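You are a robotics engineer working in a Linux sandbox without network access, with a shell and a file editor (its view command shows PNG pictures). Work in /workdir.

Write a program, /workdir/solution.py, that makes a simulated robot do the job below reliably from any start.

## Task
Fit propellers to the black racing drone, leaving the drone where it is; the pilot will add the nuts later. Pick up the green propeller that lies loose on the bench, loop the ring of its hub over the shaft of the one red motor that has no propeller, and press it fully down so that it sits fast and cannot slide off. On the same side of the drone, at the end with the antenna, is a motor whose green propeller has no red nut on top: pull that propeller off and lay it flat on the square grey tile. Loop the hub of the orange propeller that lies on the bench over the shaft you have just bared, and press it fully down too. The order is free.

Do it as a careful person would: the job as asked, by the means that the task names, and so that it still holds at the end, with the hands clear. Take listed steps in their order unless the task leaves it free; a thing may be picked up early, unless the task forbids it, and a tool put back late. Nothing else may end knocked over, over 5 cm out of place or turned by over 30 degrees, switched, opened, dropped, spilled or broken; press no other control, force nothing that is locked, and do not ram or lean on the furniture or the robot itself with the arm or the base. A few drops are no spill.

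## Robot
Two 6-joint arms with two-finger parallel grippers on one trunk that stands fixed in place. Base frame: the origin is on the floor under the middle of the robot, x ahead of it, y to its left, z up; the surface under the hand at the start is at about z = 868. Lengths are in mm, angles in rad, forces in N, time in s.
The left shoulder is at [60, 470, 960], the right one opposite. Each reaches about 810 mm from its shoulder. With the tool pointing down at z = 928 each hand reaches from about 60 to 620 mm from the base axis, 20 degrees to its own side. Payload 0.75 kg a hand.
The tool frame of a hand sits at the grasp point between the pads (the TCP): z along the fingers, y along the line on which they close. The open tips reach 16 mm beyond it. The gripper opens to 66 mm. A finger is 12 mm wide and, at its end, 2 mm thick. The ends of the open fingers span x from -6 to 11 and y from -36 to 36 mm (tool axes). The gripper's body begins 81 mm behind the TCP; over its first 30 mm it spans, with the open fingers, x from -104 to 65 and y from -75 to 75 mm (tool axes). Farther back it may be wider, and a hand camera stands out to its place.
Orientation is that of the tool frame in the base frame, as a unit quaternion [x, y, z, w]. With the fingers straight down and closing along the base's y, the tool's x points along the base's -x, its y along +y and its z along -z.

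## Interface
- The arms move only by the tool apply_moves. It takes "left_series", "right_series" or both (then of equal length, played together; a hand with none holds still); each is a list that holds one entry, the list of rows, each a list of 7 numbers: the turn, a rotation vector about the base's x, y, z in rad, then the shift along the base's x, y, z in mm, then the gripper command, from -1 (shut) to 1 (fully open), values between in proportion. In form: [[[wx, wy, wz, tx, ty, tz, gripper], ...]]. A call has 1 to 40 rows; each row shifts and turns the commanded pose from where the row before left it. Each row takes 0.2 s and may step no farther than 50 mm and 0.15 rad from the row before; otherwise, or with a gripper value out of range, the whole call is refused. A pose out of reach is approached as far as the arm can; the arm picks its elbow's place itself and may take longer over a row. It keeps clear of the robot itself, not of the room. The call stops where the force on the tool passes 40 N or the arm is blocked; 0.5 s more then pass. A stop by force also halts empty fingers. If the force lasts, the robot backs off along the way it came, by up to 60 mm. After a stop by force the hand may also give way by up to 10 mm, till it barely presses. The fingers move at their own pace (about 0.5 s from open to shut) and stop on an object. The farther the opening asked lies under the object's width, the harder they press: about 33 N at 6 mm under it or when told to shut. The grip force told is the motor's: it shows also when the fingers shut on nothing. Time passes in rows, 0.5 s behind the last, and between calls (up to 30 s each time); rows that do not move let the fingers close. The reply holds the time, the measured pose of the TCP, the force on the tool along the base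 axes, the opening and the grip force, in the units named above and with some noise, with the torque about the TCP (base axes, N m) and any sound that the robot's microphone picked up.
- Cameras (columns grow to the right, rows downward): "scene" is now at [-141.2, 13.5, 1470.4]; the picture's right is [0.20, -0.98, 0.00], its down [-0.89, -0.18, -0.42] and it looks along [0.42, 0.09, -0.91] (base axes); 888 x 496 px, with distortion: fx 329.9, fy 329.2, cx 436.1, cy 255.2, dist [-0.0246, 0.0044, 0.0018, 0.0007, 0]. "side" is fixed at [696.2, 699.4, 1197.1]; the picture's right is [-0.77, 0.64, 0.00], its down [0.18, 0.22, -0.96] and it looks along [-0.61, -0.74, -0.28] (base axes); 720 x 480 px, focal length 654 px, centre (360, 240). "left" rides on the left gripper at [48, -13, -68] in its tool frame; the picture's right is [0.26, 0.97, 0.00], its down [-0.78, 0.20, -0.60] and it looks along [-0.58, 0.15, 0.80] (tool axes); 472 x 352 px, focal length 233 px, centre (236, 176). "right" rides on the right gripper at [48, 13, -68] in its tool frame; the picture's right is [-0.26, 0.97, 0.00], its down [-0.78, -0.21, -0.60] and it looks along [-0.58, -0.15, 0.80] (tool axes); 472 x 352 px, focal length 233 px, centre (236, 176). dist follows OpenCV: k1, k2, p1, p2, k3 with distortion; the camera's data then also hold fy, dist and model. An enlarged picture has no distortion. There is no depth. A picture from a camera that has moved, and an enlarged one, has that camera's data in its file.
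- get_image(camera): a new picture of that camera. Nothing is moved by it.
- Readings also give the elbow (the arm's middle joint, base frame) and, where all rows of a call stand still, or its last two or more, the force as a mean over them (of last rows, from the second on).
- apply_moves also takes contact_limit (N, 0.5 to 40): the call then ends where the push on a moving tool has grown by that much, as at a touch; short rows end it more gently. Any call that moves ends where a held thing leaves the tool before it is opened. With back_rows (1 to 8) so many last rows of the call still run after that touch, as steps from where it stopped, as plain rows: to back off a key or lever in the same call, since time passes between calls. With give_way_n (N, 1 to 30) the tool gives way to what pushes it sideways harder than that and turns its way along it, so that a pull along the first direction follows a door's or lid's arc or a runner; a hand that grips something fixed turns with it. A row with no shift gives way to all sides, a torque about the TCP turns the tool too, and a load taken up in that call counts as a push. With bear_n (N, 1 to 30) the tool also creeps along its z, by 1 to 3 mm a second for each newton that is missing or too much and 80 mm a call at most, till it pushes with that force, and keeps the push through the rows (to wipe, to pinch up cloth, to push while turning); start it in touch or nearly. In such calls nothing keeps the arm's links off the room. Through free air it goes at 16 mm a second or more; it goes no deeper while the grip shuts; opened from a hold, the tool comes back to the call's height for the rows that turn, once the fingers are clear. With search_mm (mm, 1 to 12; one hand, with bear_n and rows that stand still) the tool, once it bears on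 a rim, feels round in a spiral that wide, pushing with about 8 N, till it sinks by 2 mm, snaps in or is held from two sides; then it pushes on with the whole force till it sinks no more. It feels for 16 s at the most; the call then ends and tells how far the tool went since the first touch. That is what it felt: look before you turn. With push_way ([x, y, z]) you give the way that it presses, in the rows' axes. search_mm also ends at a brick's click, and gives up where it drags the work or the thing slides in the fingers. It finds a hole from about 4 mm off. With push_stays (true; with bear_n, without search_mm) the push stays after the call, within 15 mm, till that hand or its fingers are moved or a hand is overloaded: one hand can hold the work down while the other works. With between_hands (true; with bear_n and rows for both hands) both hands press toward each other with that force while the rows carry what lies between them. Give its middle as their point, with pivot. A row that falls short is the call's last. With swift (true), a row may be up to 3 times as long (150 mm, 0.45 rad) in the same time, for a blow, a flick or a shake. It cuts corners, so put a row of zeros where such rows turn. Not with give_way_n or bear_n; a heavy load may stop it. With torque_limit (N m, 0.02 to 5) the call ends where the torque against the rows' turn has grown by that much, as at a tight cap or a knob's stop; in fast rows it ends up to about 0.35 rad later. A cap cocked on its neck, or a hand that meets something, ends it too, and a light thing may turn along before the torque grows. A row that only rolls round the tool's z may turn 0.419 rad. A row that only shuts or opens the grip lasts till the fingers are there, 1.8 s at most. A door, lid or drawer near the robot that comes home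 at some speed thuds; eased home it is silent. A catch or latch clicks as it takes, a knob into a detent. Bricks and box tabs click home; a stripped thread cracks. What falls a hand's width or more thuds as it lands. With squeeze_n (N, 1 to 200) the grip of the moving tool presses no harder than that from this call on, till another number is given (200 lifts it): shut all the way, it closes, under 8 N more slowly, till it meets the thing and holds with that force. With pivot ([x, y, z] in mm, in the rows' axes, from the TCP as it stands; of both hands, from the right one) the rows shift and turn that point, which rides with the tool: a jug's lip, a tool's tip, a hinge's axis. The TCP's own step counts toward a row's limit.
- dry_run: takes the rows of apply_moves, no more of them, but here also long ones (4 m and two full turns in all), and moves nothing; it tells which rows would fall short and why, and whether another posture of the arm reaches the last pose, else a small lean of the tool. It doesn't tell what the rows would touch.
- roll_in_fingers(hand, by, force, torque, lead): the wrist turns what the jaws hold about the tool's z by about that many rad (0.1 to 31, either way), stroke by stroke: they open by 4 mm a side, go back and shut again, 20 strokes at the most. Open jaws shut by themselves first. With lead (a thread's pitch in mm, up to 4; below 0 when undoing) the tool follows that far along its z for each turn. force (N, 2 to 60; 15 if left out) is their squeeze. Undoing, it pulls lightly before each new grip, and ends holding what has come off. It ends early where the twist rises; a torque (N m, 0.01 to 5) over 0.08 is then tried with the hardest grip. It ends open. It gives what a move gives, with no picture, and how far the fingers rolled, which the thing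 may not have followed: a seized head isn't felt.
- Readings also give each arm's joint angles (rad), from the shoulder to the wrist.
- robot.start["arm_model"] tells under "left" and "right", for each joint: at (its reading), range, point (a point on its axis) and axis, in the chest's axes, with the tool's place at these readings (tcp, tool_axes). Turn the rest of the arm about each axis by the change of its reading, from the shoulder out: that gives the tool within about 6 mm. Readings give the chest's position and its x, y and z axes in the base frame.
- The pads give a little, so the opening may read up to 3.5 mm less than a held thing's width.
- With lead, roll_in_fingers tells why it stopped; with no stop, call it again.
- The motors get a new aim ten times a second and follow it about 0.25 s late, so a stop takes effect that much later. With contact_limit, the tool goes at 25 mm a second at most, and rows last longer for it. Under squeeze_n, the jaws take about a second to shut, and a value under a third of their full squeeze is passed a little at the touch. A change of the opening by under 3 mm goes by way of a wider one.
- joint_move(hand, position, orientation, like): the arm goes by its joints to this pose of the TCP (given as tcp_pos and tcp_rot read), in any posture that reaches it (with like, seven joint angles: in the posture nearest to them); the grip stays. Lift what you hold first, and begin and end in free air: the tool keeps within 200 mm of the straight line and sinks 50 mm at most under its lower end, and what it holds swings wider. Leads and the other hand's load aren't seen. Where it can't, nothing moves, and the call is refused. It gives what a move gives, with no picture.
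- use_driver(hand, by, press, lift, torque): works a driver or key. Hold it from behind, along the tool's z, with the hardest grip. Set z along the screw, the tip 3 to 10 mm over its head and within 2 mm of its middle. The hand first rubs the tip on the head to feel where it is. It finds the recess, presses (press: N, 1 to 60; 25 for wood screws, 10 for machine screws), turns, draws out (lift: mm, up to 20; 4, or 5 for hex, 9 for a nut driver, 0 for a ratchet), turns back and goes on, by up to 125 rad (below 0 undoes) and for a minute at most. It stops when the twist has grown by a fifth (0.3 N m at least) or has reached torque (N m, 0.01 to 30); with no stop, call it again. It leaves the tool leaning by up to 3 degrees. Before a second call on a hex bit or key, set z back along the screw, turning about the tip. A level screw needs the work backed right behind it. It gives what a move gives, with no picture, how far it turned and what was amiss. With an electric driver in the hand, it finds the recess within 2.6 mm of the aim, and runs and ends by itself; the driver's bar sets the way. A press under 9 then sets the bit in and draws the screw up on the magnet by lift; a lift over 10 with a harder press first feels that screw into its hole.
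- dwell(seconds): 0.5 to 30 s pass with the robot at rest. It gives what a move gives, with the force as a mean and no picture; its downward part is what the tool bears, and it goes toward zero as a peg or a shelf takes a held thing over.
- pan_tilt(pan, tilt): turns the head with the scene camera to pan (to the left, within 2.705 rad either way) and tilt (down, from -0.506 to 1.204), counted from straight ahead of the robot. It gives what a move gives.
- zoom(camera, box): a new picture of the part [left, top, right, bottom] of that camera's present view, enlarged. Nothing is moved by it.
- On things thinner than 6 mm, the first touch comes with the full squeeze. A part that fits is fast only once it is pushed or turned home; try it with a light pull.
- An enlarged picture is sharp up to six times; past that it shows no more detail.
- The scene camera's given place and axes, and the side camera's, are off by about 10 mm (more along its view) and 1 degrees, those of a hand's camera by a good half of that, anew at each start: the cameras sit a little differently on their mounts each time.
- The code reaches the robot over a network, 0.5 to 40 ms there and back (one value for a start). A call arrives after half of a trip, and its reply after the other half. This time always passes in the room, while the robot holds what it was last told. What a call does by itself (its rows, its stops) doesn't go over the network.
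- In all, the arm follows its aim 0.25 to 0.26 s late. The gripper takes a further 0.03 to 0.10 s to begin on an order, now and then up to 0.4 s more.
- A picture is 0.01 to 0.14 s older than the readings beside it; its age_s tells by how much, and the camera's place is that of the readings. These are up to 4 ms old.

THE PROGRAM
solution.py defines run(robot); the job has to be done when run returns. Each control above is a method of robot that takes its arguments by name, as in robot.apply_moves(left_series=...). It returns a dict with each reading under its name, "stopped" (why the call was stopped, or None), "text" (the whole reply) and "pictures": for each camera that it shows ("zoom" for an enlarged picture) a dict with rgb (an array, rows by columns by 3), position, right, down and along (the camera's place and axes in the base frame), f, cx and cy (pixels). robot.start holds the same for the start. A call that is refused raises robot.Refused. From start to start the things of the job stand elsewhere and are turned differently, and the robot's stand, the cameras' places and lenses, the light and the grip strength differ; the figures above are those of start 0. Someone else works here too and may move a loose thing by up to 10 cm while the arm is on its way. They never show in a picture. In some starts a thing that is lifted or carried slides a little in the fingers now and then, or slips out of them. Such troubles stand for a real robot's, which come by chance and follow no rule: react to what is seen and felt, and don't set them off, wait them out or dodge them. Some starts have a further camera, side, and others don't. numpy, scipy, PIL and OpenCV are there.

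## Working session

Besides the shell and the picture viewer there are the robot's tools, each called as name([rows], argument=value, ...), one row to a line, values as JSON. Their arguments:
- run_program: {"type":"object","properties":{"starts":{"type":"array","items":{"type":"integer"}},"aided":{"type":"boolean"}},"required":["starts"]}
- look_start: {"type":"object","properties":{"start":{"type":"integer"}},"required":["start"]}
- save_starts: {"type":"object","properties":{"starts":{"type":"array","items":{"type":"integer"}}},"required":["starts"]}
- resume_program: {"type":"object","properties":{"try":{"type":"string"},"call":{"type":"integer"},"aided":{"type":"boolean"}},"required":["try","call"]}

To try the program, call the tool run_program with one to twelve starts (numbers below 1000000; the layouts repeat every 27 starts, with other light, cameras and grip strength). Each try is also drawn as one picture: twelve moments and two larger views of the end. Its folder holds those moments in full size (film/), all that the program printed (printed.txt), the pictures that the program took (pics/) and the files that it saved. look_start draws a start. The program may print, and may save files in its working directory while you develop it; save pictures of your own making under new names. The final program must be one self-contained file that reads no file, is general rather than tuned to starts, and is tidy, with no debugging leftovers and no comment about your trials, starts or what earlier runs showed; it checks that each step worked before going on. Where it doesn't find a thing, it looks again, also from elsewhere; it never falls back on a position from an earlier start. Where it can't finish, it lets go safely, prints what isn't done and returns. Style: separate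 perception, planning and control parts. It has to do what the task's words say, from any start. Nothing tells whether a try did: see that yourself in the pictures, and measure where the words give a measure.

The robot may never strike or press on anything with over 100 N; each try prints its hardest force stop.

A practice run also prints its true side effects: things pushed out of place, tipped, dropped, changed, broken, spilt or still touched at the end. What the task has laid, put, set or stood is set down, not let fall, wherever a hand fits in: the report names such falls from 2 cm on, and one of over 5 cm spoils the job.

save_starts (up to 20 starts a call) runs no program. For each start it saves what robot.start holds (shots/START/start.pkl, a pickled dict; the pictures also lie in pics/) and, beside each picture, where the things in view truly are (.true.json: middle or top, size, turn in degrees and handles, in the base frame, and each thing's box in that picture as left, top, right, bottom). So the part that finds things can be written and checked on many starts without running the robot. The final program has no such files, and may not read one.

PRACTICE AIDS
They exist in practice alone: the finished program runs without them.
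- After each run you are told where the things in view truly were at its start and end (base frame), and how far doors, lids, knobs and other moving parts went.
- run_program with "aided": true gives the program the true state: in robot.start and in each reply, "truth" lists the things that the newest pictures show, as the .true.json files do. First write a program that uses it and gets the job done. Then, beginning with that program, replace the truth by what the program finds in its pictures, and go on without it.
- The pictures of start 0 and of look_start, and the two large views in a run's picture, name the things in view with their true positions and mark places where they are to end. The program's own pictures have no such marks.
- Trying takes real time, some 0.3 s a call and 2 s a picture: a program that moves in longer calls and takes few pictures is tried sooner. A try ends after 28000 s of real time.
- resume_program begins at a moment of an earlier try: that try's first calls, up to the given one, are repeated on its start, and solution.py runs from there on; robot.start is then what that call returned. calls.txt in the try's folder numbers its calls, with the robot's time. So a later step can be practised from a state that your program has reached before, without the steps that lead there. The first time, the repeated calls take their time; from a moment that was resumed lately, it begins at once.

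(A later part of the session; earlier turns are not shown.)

```bash
cd /workdir && cat mk.sh && ./mk.sh && wc -l fin/*.py solution.py && cat fin/p9_job.py
```

```text
#!/bin/sh
cd /workdir
if [ "$1" = final ]; then cat fin/p*.py > solution.py; else cat fin/p*.py fin/z_dev.py > solution.py; fi
python -c "import ast;ast.parse(open('solution.py').read())" && python -c "import solution" && wc -l solution.py
1605 solution.py
   181 fin/p1_geom.py
   120 fin/p2_things.py
   207 fin/p3_fit.py
   102 fin/p4_spot.py
   102 fin/p5_survey.py
   127 fin/p6_plan.py
   216 fin/p7_control.py
   334 fin/p8_skills.py
   135 fin/p9_job.py
    81 fin/z_dev.py
  1605 solution.py
  3210 total


# ======================================================================
# The job
# ======================================================================

class Job:
    """Each step first looks whether it is done, and tells so; if it is not, it works at it once."""
    TRIES = 5
    # Pan and tilt of the head, and how far the parked hands make way.
    OUTLOOKS = ((0.0, 0.9, 0.0), (0.25, 1.0, 120.0), (-0.25, 0.8, -60.0))
    SURVEYED = np.array([[370.0, 250.0, BENCH], [370.0, -250.0, BENCH]])

    def __init__(self, robot):
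        self.rig = Rig(robot)
        self.drone = self.tile = None
        self.rest = None        # where the propeller in hand can be put back
        self.sightings = {}     # where each propeller was last seen
        self.fast = set()

    def survey(self, what, find):
        """What `find` makes of the head camera's views, from one outlook after another."""
        for pan, tilt, outward in self.OUTLOOKS:
            for arm in self.rig.arms:
                arm.park(outward)
            self.rig.turn_head(pan, tilt)
            found = find([self.rig.look(point, 2.4) for point in self.SURVEYED])
            if found:
                return found
        raise Trouble(f"{what} is not to be seen")

    def locate(self, name, paint, motor, goal):
        """Where the propeller of this name is, and whether it is on the motor."""
        others = [sighting for other, sighting in self.sightings.items() if other != name]
        self.sightings[name], mounted = self.survey(
            f"the {name} propeller", lambda views: find_propeller_for(views, paint, motor, goal, others))
        return self.sightings[name], mounted

    def arm_for(self, *things):
        places = [thing.place for thing in things]
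        arm = max(self.rig.arms, key=lambda arm: reach_margin(arm.chain, places))
        if reach_margin(arm.chain, places) < -30:
            raise Trouble("neither hand reaches both the propeller and its place")
        return arm

    def take(self, arm, guess, mounted):
        propeller = find_propeller(arm, guess, mounted)
        self.rest = None if mounted else propeller
        grasp(arm, propeller, self.drone.antenna + (propeller.place - guess.place if mounted else 0))

    def fit(self, paint, motor):
        """The propeller of this paint is to sit fast on this motor."""
        guess, mounted = self.locate(paint.name, paint, motor, motor)
        if mounted and paint in self.fast:
            return True
        if not mounted:
            self.survey("a bare motor for it", lambda views: find_bare_motor(views, motor))
            self.rig.snapped = False
        self.fast.discard(paint)
        arm = self.arm_for(guess, motor)
        ready_hand(arm, guess.place)
        self.take(arm, guess, mounted)
        if mounted:
            shaft = Pose(arm.load.at(-SEAT), arm.load.axes)
        else:
            lift(arm, LOW_CARRY_LEVEL)
            shaft = put_on_shaft(arm, motor)
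            self.rest = None
        press_home(arm, shaft)
        let_go(arm)
        if self.rig.snapped:
            self.fast.add(paint)
        return False

    def strip(self):
        """The propeller of the rear motor is to lie on the tile."""
        self.tile = self.survey("the tile", lambda views: find_tile(views) or self.tile)
        guess, mounted = self.locate("rear", GREEN, self.drone.rear, self.tile)
        if not mounted and apart(guess, self.tile) < TILE_SIDE / 4:
            return True
        arm = self.arm_for(guess, self.tile)
        ready_hand(arm, self.tile.place)
        tile = measure_tile(arm, self.tile)
        self.take(arm, guess, mounted)
        if mounted:
            pull_off(arm)
        self.rest = tile
        lift(arm, HIGH_CARRY_LEVEL)
        set_down(arm, carry_to_tile(arm, tile).place)
        return False

    def recover(self):
        """Leaves what a hand still holds in a safe place, and opens the hands."""
        for arm in self.rig.arms:
            if arm.held and self.rest:
                with contextlib.suppress(Trouble):
                    put_back(arm, self.rest)
            with contextlib.suppress(Trouble):
                release(arm)

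    def attempt(self, step):
        """Works at the step until it is seen to be done; gives what stood in the way, or None."""
        reason = "it does not stay as it was left"
        for _ in range(self.TRIES):
            try:
                if step():
                    return None
            except Trouble as trouble:
                reason = str(trouble)
                self.recover()
        return reason

    def find_drone(self):
        self.drone = self.survey("the drone", lambda views: find_drone(views, self.rig.look))
        return True

    def run(self):
        reason = self.attempt(self.find_drone)
        if reason:
            print(f"Nothing is done: {reason}.")
            return
        steps = {"fitting the green propeller": lambda: self.fit(GREEN, self.drone.front),
                 "laying the rear propeller on the tile": self.strip,
                 "fitting the orange propeller": lambda: self.fit(ORANGE, self.drone.rear)}
        for _ in range(2):
            reasons = {name: self.attempt(step) for name, step in steps.items()}
        with contextlib.suppress(Trouble):
            for arm in self.rig.arms:
                arm.park()
        for name, reason in reasons.items():
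            print(f"Not done: {name}, as {reason}." if reason else f"Done: {name}.")


def run(robot):
    Job(robot).run()
```

```bash
cd /workdir && cat fin/p8_skills.py
```

```text
# ======================================================================
# Skills: looking and moving with one hand
# ======================================================================

# How far behind and beside a thing the hand hovers to look for it.
CALIBRATION_LOOKOUTS = ((-20, 0), (20, 40), (-50, -40), (20, -40))
PROPELLER_LOOKOUTS = ((45, 0), (120, 30), (-20, -30), (45, 70), (45, -70))
MOTOR_LOOKOUTS = ((45, 0), (60, 30), (60, -30), (20, 0))
TILE_LOOKOUTS = ((20, 0), (50, 25), (0, -25))
LADEN_TILE_LOOKOUTS = ((60, 10), (70, 45), (60, -40), (20, 30), (100, 0))


def ready_hand(arm, place):
    """Brings the hand over a light, clear place and calibrates its camera there, once."""
    if arm.calibrated:
        return
    sightings = []
    for back, aside in CALIBRATION_LOOKOUTS:
        arm.travel(hover_pose(arm.chain, place, HOVER_LEVEL, arm.side, back, aside))
        fingers = arm.see_fingers()
        alike = [earlier for earlier in sightings if np.linalg.norm(earlier.place - fingers.place) < 0.8]
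        best = best_of([fingers, *alike])
        if best.quality > (0.35 if alike else 0.6):
            arm.calibrate(best)
            return
        sightings.append(fingers)
    raise Trouble(f"the {arm.name} camera does not make out the fingers")


def see_hub(arm, guess, reach=4.0, depth=6.0, times=5.0):
    hub = fit_hub(arm.look(guess.at(HUB_MIDDLE), times), guess, reach, depth, 0.08)
    if hub.quality < 0.45:
        raise Trouble(f"the {guess.paint.name} hub is not where it was")
    return hub


def see_blades(view, hub):
    propeller = fit_blades(view, hub)
    return propeller if propeller.quality > 0.3 else hub


def see_load(arm):
    """Measures anew how the hub sits between the fingers; gives the view."""
    view = arm.look(arm.load.at(HUB_MIDDLE), 5.0)
    hub = fit_hub(view, arm.load, 3, 3, 0.1)
    if hub.quality < 0.62:
        hub = best_of([hub, fit_hub(view, fit_hub(view, arm.load, 7, 8, 0.3), 2, 2, 0.3)])
    if hub.quality < 0.4 or not arm.squeezes:
        raise Trouble(f"the {hub.paint.name} propeller has left the fingers")
    arm.held = arm.hand.relate(hub)
    return view


def look_past_load(arm):
    """The hand camera's whole view without what the held propeller hides."""
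    see_load(arm)
    view = arm.look(arm.load.place, 1.05)
    arm.held = arm.hand.relate(see_blades(view, arm.load))
    return view.behind(propeller_bodies(arm.load))


def find_propeller(arm, guess, mounted):
    """Looks down for the propeller near the guess and measures it."""
    for back, aside in PROPELLER_LOOKOUTS:
        arm.travel(hover_pose(arm.chain, guess.place, HOVER_LEVEL, arm.side, back, aside))
        spotted = nearest(propellers_in(arm.look(guess.place, 1.05), guess.paint, mounted), guess,
                          60 if mounted else 150)
        if spotted is None:
            continue
        hub = fit_hub(arm.look(spotted.at(HUB_MIDDLE), 5.0), spotted, 7, 25, 0.08)
        propeller = fit_blades(arm.look(hub.place, 1.9), hub)
        if hub.quality > 0.45 and propeller.quality > 0.3:
            return propeller
    raise Trouble(f"the {arm.name} camera does not find the {guess.paint.name} propeller")


def come_over(arm, propeller, antenna):
    """Brings the open fingers just above the hub, turned to fit between the blades; gives it as last seen."""
    yaw = choose_grip(arm.chain, propeller, antenna, arm.side, 0.7)
    side = np.sign(roll_of(arm.chain, grip_pose(propeller, yaw, GRIP_HEIGHT)))
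    if side != arm.side:
        arm.park()
        arm.side = side
        arm.park()
        arm.travel(grip_pose(propeller, yaw, 100))
    arm.opening = READY_OPENING
    arm.travel(grip_pose(propeller, yaw, 45), 15.0)
    propeller = see_hub(arm, propeller, 14, 12, 3.5)
    propeller = see_blades(arm.look(propeller.place, 1.5), propeller)
    arm.travel(grip_pose(propeller, choose_grip(arm.chain, propeller, antenna, arm.side, np.inf), 26), 8.0)
    for height, across, along in ((18, 1.5, 2.5), (9.5, 1.5, 1.2)):
        propeller = see_hub(arm, propeller, 6)
        arm.settle(propeller.at(height * UP), GRIP_POINT, across, along, 2)
    return propeller


def sink_round_hub(arm, propeller):
    """Creeps down until the fingertips are deep enough or rest on the blades; gives the propeller as last seen."""
    creep, levels = Creep(arm), []
    for cycle in range(100):
        if cycle % 5 == 0:
            propeller = see_hub(arm, propeller, 3)
        offset = propeller.local(arm.hand.at(GRIP_POINT))
        miss = np.linalg.norm(offset[:2])
        deep = offset[2] < GRIP_HEIGHT + 0.5
        if offset[2] < HUB_HEIGHT - 1.5:
            levels.append(arm.hand.place[2])
        resting = len(levels) > 12 and levels[-12] - levels[-1] < 0.3
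        if resting or deep and miss < 0.9:
            break
        sinking = not deep and (miss < 1.5 or offset[2] > HUB_HEIGHT + 1)
        creep.step(propeller.axes @ np.r_[-0.6 * offset[:2], -0.45 * sinking])
    return see_hub(arm, propeller, 3)


def grasp(arm, propeller, antenna):
    """Takes the propeller by its hub, anew until the grip is deep enough to hold."""
    for leeway in (1.35, 1.35, 1.5, 1.5, 1.7):
        propeller = sink_round_hub(arm, come_over(arm, propeller, antenna))
        along, across, high = grip_error(arm.hand.relate(propeller))
        if abs(along) < 2.6 and abs(across) < 2.4 and high < leeway:
            arm.grip(HOLD_OPENING)
            arm.held = arm.hand.relate(propeller)
            see_load(arm)
            if sits_well(arm.held) and grip_error(arm.held)[2] < leeway:
                return
            propeller = let_go(arm)
        else:
            arm.nudge(20 * propeller.axis)
    raise Trouble(f"the fingers do not get down round the {propeller.paint.name} hub")


def lift(arm, level):
    """Lifts the held propeller off what it lies on."""
    arm.nudge(10 * UP)
    see_load(arm)
    arm.rise_to(level)


def let_go(arm):
    """Opens the fingers and draws them up clear of the hub and the shaft; gives where the propeller was left."""
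    propeller = arm.load
    arm.grip(CLEAR_OPENING)
    arm.held = None
    for height in (9, 24):
        arm.nudge(propeller.at(height * UP) - arm.hand.at(GRIP_POINT))
    return propeller


def see_motor_from(arm, guess, height, out, reach):
    """Holds the hub this high over the motor, which shows between two blades, and measures the motor.

    Unless both bell and shaft are clearly seen, it gives the guess with no quality, turned toward what was seen.
    """
    spot = seen_through_gap(arm.held, arm.mount.place, out, height)
    arm.travel(delivery_pose(easy_pose(arm.chain, guess.place, arm.side), spot, guess.place, guess.axis),
               10.0 if reach > 10 else 5.0)
    arm.settle(guess.place, spot.place, 3.0, 7.0, 1)
    see_load(arm)
    view = arm.look(guess.at(HUB_MIDDLE), 3.0 if reach > 10 else 3.5).behind(propeller_bodies(arm.load))
    motor = fit_motor(view, guess, reach, reach, 0.06)
    dot = fit_shaft_top(view, motor, 1.5)
    in_sight = view.shows(view.project(motor.at(BELL_BODY))).mean()
    if motor.quality > 0.45 and dot.quality > 0.5 and in_sight > 0.5 and abs(motor.place[2] - RIM_LEVEL) < 15:
        return dot
    if motor.quality > 0.35 and reach > 10:
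        guess = replace(guess, place=view.on_level(view.project(motor.place), guess.place[2]))
    return replace(guess, quality=0.0)


def find_motor(arm, guess):
    """Carries the propeller to the bare motor near the guess and measures that motor."""
    for back, aside in MOTOR_LOOKOUTS:
        arm.travel(hover_pose(arm.chain, guess.place, LOW_CARRY_LEVEL + 5, arm.side, back, aside))
        motor = nearest(bare_motors_in(look_past_load(arm)), guess, 60)
        for out in (22, 26, 19) if motor else ():
            motor = see_motor_from(arm, motor, 46, out, 15)
            if motor.quality:
                return motor
    raise Trouble(f"the {arm.name} camera does not find the bare motor")


def offset_from_shaft(arm, motor):
    """How far the held hub is beside the shaft's end, as a vector, and how far above it."""
    offset = arm.load.place - motor.at(SHAFT_TOP)
    above = offset @ motor.axis
    return offset - above * motor.axis, above


def approach_shaft(arm, motor):
    """Lines the held hub up a little above the shaft; gives the motor as last seen."""
    for height, out in ((30, 19), (33, 22), (38, 20)):
        motor = see_motor_from(arm, motor, height, out, 6)
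        if motor.quality:
            break
    else:
        raise Trouble("the bare motor is not made out")
    arm.settle(motor.at(SHAFT_TOP + 9 * UP), arm.held.place, 1.2, 2.0, 3)
    arm.settle(motor.at(SHAFT_TOP + 4.5 * UP), arm.held.place, 1.2, 1.2, 2)
    return motor


def loop_over_shaft(arm, motor):
    """Creeps down until the shaft is well inside the bore; gives the motor as last seen, or None."""
    creep = Creep(arm)
    for cycle in range(90):
        if cycle % 3 == 0:
            motor = best_of([replace(motor, quality=0.4), fit_shaft_top(see_load(arm), motor, 2.0)])
        beside, above = offset_from_shaft(arm, motor)
        miss = np.linalg.norm(beside)
        if not sits_well(arm.held) or (above < -1.5 and miss > 1.5):
            break
        if above < -3.0 and cycle % 3 == 0 and miss < 0.8:
            return motor
        sinking = miss < 0.25 or above > 2.5 + miss or above < -1.0
        creep.step(-0.7 * beside - 0.45 * sinking * motor.axis)
    return None


def put_on_shaft(arm, guess):
    """Carries the held propeller to the motor near the guess and loops it over the shaft; gives that motor."""
    motor = find_motor(arm, guess)
    for _ in range(3):
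        if not sits_well(arm.held):
            break
        looped = loop_over_shaft(arm, approach_shaft(arm, motor))
        if looped:
            return looped
        arm.nudge(14 * UP)
        see_load(arm)
    raise Trouble(f"the {arm.held.paint.name} hub does not go over the shaft")


def slide_along(arm, motor, step):
    """Moves the held hub along the shaft."""
    beside, _ = offset_from_shaft(arm, motor)
    arm.nudge(step * motor.axis - beside)


def press_home(arm, motor):
    """Presses the hub down the shaft until it snaps on, and a little more."""
    for _ in range(14):
        snapped = arm.rig.snapped
        to_go = motor.local(arm.load.place)[2] - SEAT[2]
        slide_along(arm, motor, -1.5 if snapped else -2.5)
        if snapped or to_go < -4.0:
            break


def pull_off(arm):
    """Draws the held propeller straight up off its shaft."""
    motor = Pose(arm.load.at(-SEAT), arm.load.axes)
    arm.rig.snapped = True
    for _ in range(12):
        if offset_from_shaft(arm, motor)[1] > 5:
            break
        slide_along(arm, motor, 3.5)
    if arm.rig.snapped:
        view = see_load(arm).behind(propeller_bodies(arm.load))
        bell = fit_bell(view, replace(motor, place=motor.at(10 * UP)), 6, 14, 0.05)
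        if bell.quality > 0.4 and offset_from_shaft(arm, bell)[1] < -3:
            arm.settle(motor.at(SEAT), arm.held.place, 1.0, 1.0, 4)
            let_go(arm)
            raise Trouble("the propeller does not come off its shaft")


def measure_tile(arm, guess):
    """Looks down between the open fingers for the tile near the guess, and measures it from close above."""
    arm.grip(FULL_OPENING)
    for back, aside in TILE_LOOKOUTS:
        arm.travel(hover_pose(arm.chain, guess.place, HOVER_LEVEL + 20, arm.side, back, aside))
        view = arm.look(guess.place, 1.05)
        tile = trace_tile(view, guess) or fit_tile(view)
        if tile and apart(tile, guess) < 60:
            arm.travel(hover_pose(arm.chain, tile.place, tile.place[2] + 50, arm.side, 0), 15.0)
            tile = trace_tile(arm.look(tile.place, 1.05), tile)
            arm.rise_to(HOVER_LEVEL + 20)
            if tile:
                arm.grip(READY_OPENING)
                return tile
    raise Trouble(f"the {arm.name} camera does not find the tile")


def carry_to_tile(arm, tile):
    """Carries the propeller to the measured tile; gives where two sightings agree that the tile now lies."""
    sightings = [tile]
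    for back, aside in LADEN_TILE_LOOKOUTS:
        arm.travel(hover_pose(arm.chain, tile.place, HIGH_CARRY_LEVEL + 15, arm.side, back, aside))
        view = look_past_load(arm)
        seen = trace_tile(view, tile) or fit_tile(view)
        if seen and nearest(sightings, seen, 25):
            return nearest(sightings, seen, 25)
        if seen and apart(seen, tile) < 125:
            sightings.append(seen)
    raise Trouble("the tile is no longer where it was")


def set_down(arm, place):
    """Lowers the held propeller from straight above until its hub rests on this place, and lets go."""
    hand = easy_pose(arm.chain, place, arm.side)
    arm.travel(delivery_pose(hand, arm.held, at_level(place, max(arm.load.place[2], place[2] + 45)), UP), 15.0)
    arm.travel(delivery_pose(hand, arm.held, place + 30 * UP, UP), 10.0)
    see_load(arm)
    arm.settle(place + 14 * UP, arm.held.place, 2.0, 2.0, 2)
    levels, pushes = [arm.hand.place[2]], []
    for _ in range(16):
        arm.nudge(at_level(0.5 * (place - arm.load.place), -2.5))
        levels.append(arm.hand.place[2])
        pushes.append(arm.reading("wrist_force")[2])
        bears = levels[-2] - levels[-1] < 0.8 and pushes[-1] > np.median(pushes) + 4
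        if bears or len(levels) > 3 and levels[-4] - levels[-1] < 1.2:
            let_go(arm)
            return
    raise Trouble("the propeller touches nothing where it should lie")


def put_back(arm, spot):
    """Lays the held propeller down at a spot that is known to be free."""
    see_load(arm)
    arm.nudge(14 * UP)
    level = HIGH_CARRY_LEVEL if apart(arm.load, spot) > 40 else spot.place[2] + 50
    arm.rise_to(level)
    arm.travel(easy_pose(arm.chain, at_level(spot.place, level), arm.side))
    set_down(arm, spot.place)


def release(arm):
    """Opens a hand that is still shut and draws it up."""
    if arm.opening == HOLD_OPENING:
        arm.held = None
        arm.grip(CLEAR_OPENING)
        arm.nudge(15 * UP)
```

```bash
cd /workdir && cat fin/p7_control.py fin/p6_plan.py
```

```text
# ======================================================================
# Control
# ======================================================================

class Rig:
    """The robot, with its newest readings."""

    def __init__(self, robot):
        self.robot, self.readings = robot, robot.start
        self.head = self.outlook = None
        self.snapped = False        # a hub was heard to snap on, and not to pop off again
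        self.arms = [Arm(self, name) for name in ("left", "right")]

    def call(self, name, **arguments):
        try:
            reply = getattr(self.robot, name)(**arguments)
        except self.robot.Refused as refusal:
            raise Trouble(f"{name} was refused: {refusal}") from None
        if "left_tcp_pos" in reply:
            self.readings = reply
        for sound in re.findall(r"\b(snap|pop)\b", " ".join(re.findall(r"heard:.*", reply["text"]))):
            self.snapped = sound == "snap"
        return reply

    def zoom(self, name, camera, point, times):
        half = camera.size / times / 2
        middle = np.clip(camera.project(point), half, camera.size - half)
        box = np.r_[middle - half, middle + half].tolist()
        return View.of(self.call("zoom", camera=name, box=box)["pictures"]["zoom"])

    def turn_head(self, pan, tilt):
        if self.outlook != (pan, tilt):
            self.call("pan_tilt", pan=pan, tilt=tilt)
            self.head = View.of(self.call("get_image", camera="scene")["pictures"]["scene"])
            self.outlook = (pan, tilt)

    def look(self, point, times=6.0):
        return self.zoom("scene", self.head, point, times)


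class Arm:
    """One arm with its gripper and its camera."""

    # The joints are springs (N m / rad) that stick until their aim leads them by the dead band (rad).
    STIFFNESS = np.array([130.0, 150.0, 330.0, 25.0, 110.0, 20.0])
    IDLE_TORQUE = np.array([0.0, 0.8, 0.25, 0.0, 0.0, 0.0])
    DEAD_BAND = np.array([3.0, 19.0, 6.0, 5.0, 3.5, 4.0]) * 1e-3
    YIELD = np.array([0.4, 0.0, 0.4, 0.0, 0.4, 0.0])

    def __init__(self, rig, name):
        self.rig, self.name = rig, name
        start = rig.readings
        self.chain = Chain(start["arm_model"][name], start["chest position"], start["chest axes"])
        self.lens = View.of(start["pictures"][name])
        self.mount = self.hand.relate(Pose(self.lens.position, self.lens.axes))
        self.posture = [*self.reading("joint angles")[:-1].tolist(), 0.0]
        self.opening = FULL_OPENING
        self.side = np.sign(self.chain.shoulder[1])     # the way that the wrist is rolled
        self.calibrated = False
        self.held = None        # the propeller between the fingers, in the hand's frame

    def reading(self, key):
        return np.array(self.rig.readings[f"{self.name}_{key}"], float)

    @property
    def hand(self):
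        axes = Rotation.from_quat(self.reading("tcp_rot")).as_matrix()
        return Pose(self.reading("tcp_pos") + axes @ FINGERTIPS, axes)

    @property
    def width(self):
        return float(self.reading("width"))

    @property
    def squeezes(self):
        return self.reading("finger_force") > 3.0

    @property
    def load(self):
        """The held propeller in the base frame."""
        return self.hand.carry(self.held)

    def joint_state(self):
        """The Jacobian, and the torque that the joints feel from outside or from their friction."""
        _, axes, jacobian = self.chain.forward(self.reading("joint angles")[self.chain.used])
        at_wrist = jacobian[:3] + np.cross(jacobian[3:].T, -self.chain.hand_length * axes[:, 2]).T
        return jacobian, at_wrist.T @ self.reading("wrist_force") / 1000 + jacobian[3:].T @ self.reading("wrist_torque")

    def picture(self, point, times):
        """An enlarged picture, placed by the hand's pose and the camera's mount."""
        mount = self.hand.carry(self.mount)
        view = self.rig.zoom(self.name, replace(self.lens, position=mount.place, axes=mount.axes), point, times)
        mount = self.hand.carry(self.mount)
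        return replace(view, position=mount.place, axes=mount.axes)

    def look(self, point, times):
        """An enlarged picture without what the fingers hide."""
        view = self.picture(point, times)
        return view.behind(self.hand.at(body) for body in finger_bodies(self.width, 70))

    def see_fingers(self):
        """Where the camera, as it is taken to sit, sees the fingertips; they must stand against something light."""
        sights = []
        for opening, times in ((FULL_OPENING, 1.7), (READY_OPENING, 4.0)):
            self.grip(opening)
            view = self.picture(self.hand.place, times)
            sights += [replace(view, position=self.mount.place, axes=self.mount.axes), self.width]
        return fit_fingers(*sights)

    def calibrate(self, fingers):
        self.mount = replace(self.mount, place=self.mount.place - fingers.place)
        self.calibrated = True

    def play(self, steps):
        grip = 2 * self.opening / FULL_OPENING - 1
        rows = [[*map(float, step), grip] for step in steps]
        for first in range(0, len(rows), 40):
            stopped = self.rig.call("apply_moves", **{f"{self.name}_series": [rows[first:first + 40]]})["stopped"]
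            if stopped:
                raise Trouble(f"the {self.name} arm was stopped: {stopped}")

    def grip(self, opening):
        self.opening = opening
        self.play([np.zeros(6)] * 3)

    def is_near(self, goal, length, angle):
        miss = goal.relate(self.hand)
        return np.linalg.norm(miss.place) < length and np.linalg.norm(rotvec_of(miss.axes)) < angle

    def travel(self, goal, pace=30.0):
        self.play(path_rows(self.chain, self.hand, goal, pace))
        if not self.is_near(goal, 50.0, 0.25):
            raise Trouble(f"the {self.name} hand does not get where it should")

    def swing(self, goal):
        """Goes by the joints, which also takes the wrist the long way round; for free air only."""
        self.rig.call("joint_move", hand=self.name, position=goal.at(-FINGERTIPS).tolist(),
                      orientation=Rotation.from_matrix(goal.axes).as_quat().tolist(), like=self.posture)

    def rise_to(self, level):
        if self.hand.place[2] < level - 5:
            self.travel(replace(self.hand, place=at_level(self.hand.place, level)), 20.0)

    def park(self, outward=0.0):
        goal = parking_pose(self.chain, self.side, outward)
        if self.is_near(goal, 30.0, 0.2):
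            return
        with contextlib.suppress(Trouble):
            self.rise_to(HOVER_LEVEL + 60)
            if self.side * roll_of(self.chain, self.hand) > -LEAST_ROLL:
                return self.travel(goal)
        if self.hand.place[2] < HOVER_LEVEL + 40:
            raise Trouble(f"the {self.name} hand does not get up from the work")
        self.swing(goal)

    def nudge(self, shift):
        """A short move, with the command made longer by what the joints' friction will swallow."""
        jacobian, torque = self.joint_state()
        lead = np.clip((self.IDLE_TORQUE - torque) / self.STIFFNESS, -self.DEAD_BAND, self.DEAD_BAND)
        lead *= [0.5, 1, 1, 0.5, 1, 0.5]
        inverse, band = np.linalg.pinv(jacobian)[:, :3], self.DEAD_BAND * (1 - self.YIELD)
        command = np.zeros(3)
        for _ in range(300):
            aim = lead + inverse @ command
            miss = shift - jacobian[:3] @ (aim - np.clip(aim, -band, band))
            if np.linalg.norm(miss) < 0.1:
                break
            command += 0.3 * miss
        count = max(4, int(np.linalg.norm(command) / 5))
        self.play([np.r_[0, 0, 0, command] / count] * count + [np.zeros(6)] * 2)

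    def settle(self, target, point, across, along, tries):
        """Nudges a point of the hand's frame to the target, to within `across` level and `along` upright."""
        for _ in range(tries):
            miss = target - self.hand.at(point)
            if np.linalg.norm(miss[:2]) < across and abs(miss[2]) < along:
                break
            self.nudge(miss)


class Creep:
    """Moves a hand by tenths of a millimetre: inside their dead band the joints creep smoothly to their aim."""
    TIMES = np.array([18.0, 35.0, 8.0, 15.0, 8.0, 15.0])
    BAND = np.array([3.0, 15.0, 5.0, 4.5, 3.0, 3.0]) * 1e-3
    RESTS = 8

    def __init__(self, arm):
        self.arm = arm
        self.lead = self.felt_lead()
        self.gain = 1 - np.exp(-(0.2 * self.RESTS + 0.7) / self.TIMES)

    def felt_lead(self):
        return np.clip(-self.arm.joint_state()[1] / Arm.STIFFNESS, -self.BAND, self.BAND)

    def step(self, shift):
        jacobian = self.arm.joint_state()[0]
        inverse, linear = np.linalg.pinv(jacobian)[:, :3], jacobian[:3]

        def cost(command):
            lead = self.lead + inverse @ command
            excess = lead - np.clip(lead, -0.7 * self.BAND, 0.7 * self.BAND)
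            return np.r_[(linear @ (self.gain * lead) - shift) * [1, 1, 0.35], 2 * excess / self.BAND, 0.02 * command]

        command = np.round(optimize.least_squares(cost, np.zeros(3)).x, 1)
        before, lead = self.arm.reading("tcp_pos"), self.lead + inverse @ command
        self.arm.play([np.r_[0, 0, 0, command]] + [np.zeros(6)] * self.RESTS)
        moved = self.arm.reading("tcp_pos") - before
        doubt = np.diag((self.gain * self.BAND) ** 2)
        surprise = doubt @ linear.T @ np.linalg.solve(linear @ doubt @ linear.T + 0.01 * np.eye(3),
                                                      moved - linear @ (self.gain * lead))
        lead = lead - self.gain * lead - surprise
        if np.linalg.norm(moved) < 1:
            lead += 0.125 * surprise / self.gain
        self.lead = 0.7 * lead + 0.3 * self.felt_lead()


# ======================================================================
# Planning
# ======================================================================

# The wrist leans back, so that the hand camera looks down through the hub's bore.
LEAN = np.radians(-30)
# A roll is the hand's yaw, counted from the line from its shoulder; the wrist cannot roll through zero.
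LEAST_ROLL = np.radians(10)
EASY_ROLL = np.radians(22)
MOST_SKEW = np.radians(10)
MOST_TILT = np.radians(9)

HOLD_OPENING, READY_OPENING, CLEAR_OPENING = 9.0, 17.0, 26.0
GRIP_HEIGHT = 3.3                           # of the fingertips over the hub's underside
GRIP_POINT = np.array([-0.7, 0.0, 0.0])     # where their edge crosses the hub's axis
GRIPPER_BOX = np.array([[-104.0, -75.0, -250.0], [65.0, 75.0, -97.0]])
ANTENNA_CLEARANCE = 32.0

HOVER_LEVEL = BENCH + 115.0
LOW_CARRY_LEVEL = RIM_LEVEL + 55.0
HIGH_CARRY_LEVEL = BENCH + 112.0


def at_level(place, level):
    return np.r_[place[:2], level]


def yaw_of(hand):
    return bearing(hand.axes[:, 1]) + np.pi / 2


def roll_of(chain, hand):
    return wrap(yaw_of(hand) - bearing(hand.place - chain.shoulder))


def easy_pose(chain, place, side):
    """The hand at this place, rolled a little to the side +1 or -1."""
    return Pose(place, tool_axes(bearing(place - chain.shoulder) + side * EASY_ROLL, LEAN))


def hover_pose(chain, place, level, side, back, aside=0.0):
    """The hand above and behind a place, from where its camera sees that place clear of the fingers."""
    hand = easy_pose(chain, at_level(place, level), side)
    return replace(hand, place=hand.place - back * heading(yaw_of(hand)) + aside * hand.axes[:, 1])


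def parking_pose(chain, side, outward=0.0):
    """The hand high up and out of the head camera's view of the work."""
    inward = -np.sign(chain.shoulder[1])
    return easy_pose(chain, chain.shoulder + [270, inward * (170 - outward), 160], side)


def spare_reach(chain, hand):
    return chain.spare_reach(hand.at(-FINGERTIPS), hand.axes)


def reach_margin(chain, places):
    return min(spare_reach(chain, easy_pose(chain, place, 1)) for place in places)


def grip_pose(propeller, yaw, height):
    """The hand about the hub, at this yaw in the propeller's frame and this height over its underside."""
    axes = tool_axes(yaw, LEAN)
    return propeller.carry(Pose(height * UP - axes @ GRIP_POINT, axes))


def choose_grip(chain, propeller, antenna, side, switch):
    """The yaw, in the propeller's frame, that puts the fingers between the blades with the arm most at ease.

    A roll to the other side than `side` counts as `switch` more.
    """
    options = []
    for gap in (np.arange(3) + 0.5) * BLADE_SPACING + propeller.sense * BLADE_SWEEP:
        for skew in np.linspace(-MOST_SKEW, MOST_SKEW, 21):
            hand = grip_pose(propeller, gap + skew, GRIP_HEIGHT)
            roll, obstacle = roll_of(chain, hand), hand.local(antenna)
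            clearance = np.linalg.norm(obstacle - np.clip(obstacle, *GRIPPER_BOX))
            effort = abs(roll) + 8 * abs(skew) + (switch if roll * side < 0 else 0)
            if abs(roll) > LEAST_ROLL and clearance > ANTENNA_CLEARANCE and spare_reach(chain, hand) > 10:
                options.append((effort, gap + skew))
    effort, yaw = min(options, default=(np.inf, None))
    if effort == np.inf:
        raise Trouble(f"no grip on the {propeller.paint.name} propeller can be reached")
    return yaw


def grip_error(held):
    """Where the fingertips' edge crosses a hub in the hand's frame: off along and across them, and too high."""
    height = -held.place[2] / held.axis[2]
    return np.r_[held.at(height * UP)[:2] - GRIP_POINT[:2], height - GRIP_HEIGHT]


def sits_well(held):
    along, _, high = grip_error(held)
    return abs(along) < 4.0 and high < 3.2 and angle_between(held.axis, tool_axes(0.0, LEAN)[2]) < MOST_TILT


def seen_through_gap(held, eye, out, depth):
    """In the hand's frame, the spot `depth` under the held hub that the eye sees between two blades, `out` from it."""
    gaps = heading((np.arange(3) + 0.5) * BLADE_SPACING - held.sense * BLADE_SWEEP) @ held.axes.T
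    sight = held.at(HUB_MIDDLE) + out * gaps[np.argmax(gaps[:, 0])] - eye
    return replace(held, place=eye + sight * (held.at(-depth * UP) - eye).dot(held.axis) / sight.dot(held.axis))


def delivery_pose(hand, held, place, axis):
    """The hand, turned a little so that the hub that it holds lies at this place and along this axis."""
    tilt = rotvec_of(turn_between(hand.axes @ held.axis, axis))
    axes = turn(tilt / max(1.0, np.linalg.norm(tilt) / MOST_TILT)) @ hand.axes
    return Pose(place - axes @ held.place, axes)


def path_rows(chain, start, goal, pace):
    """Turns and shifts of the TCP that take the hand along a straight line, rolling the way that it can."""
    yaw = roll_of(chain, goal) % (2 * np.pi) - roll_of(chain, start) % (2 * np.pi)
    yaw += wrap(bearing(goal.place - chain.shoulder) - bearing(start.place - chain.shoulder))
    if abs(wrap(yaw)) < 0.3 and abs(roll_of(chain, start)) < LEAST_ROLL:
        yaw = wrap(yaw)
    rest = rotvec_of(start.axes.T @ turn(-yaw * UP) @ goal.axes)
    length = np.linalg.norm(goal.place - start.place)
    count = int(max(length / pace, (abs(yaw) + np.linalg.norm(rest)) / 0.13)) + 1
    poses = [Pose(start.place + share * (goal.place - start.place),
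                  turn(share * yaw * UP) @ start.axes @ turn(share * rest))
             for share in np.r_[np.arange(count), count - 0.3, count] / count]
    return [np.r_[rotvec_of(b.axes @ a.axes.T), b.at(-FINGERTIPS) - a.at(-FINGERTIPS)]
            for a, b in zip(poses, poses[1:])]
```

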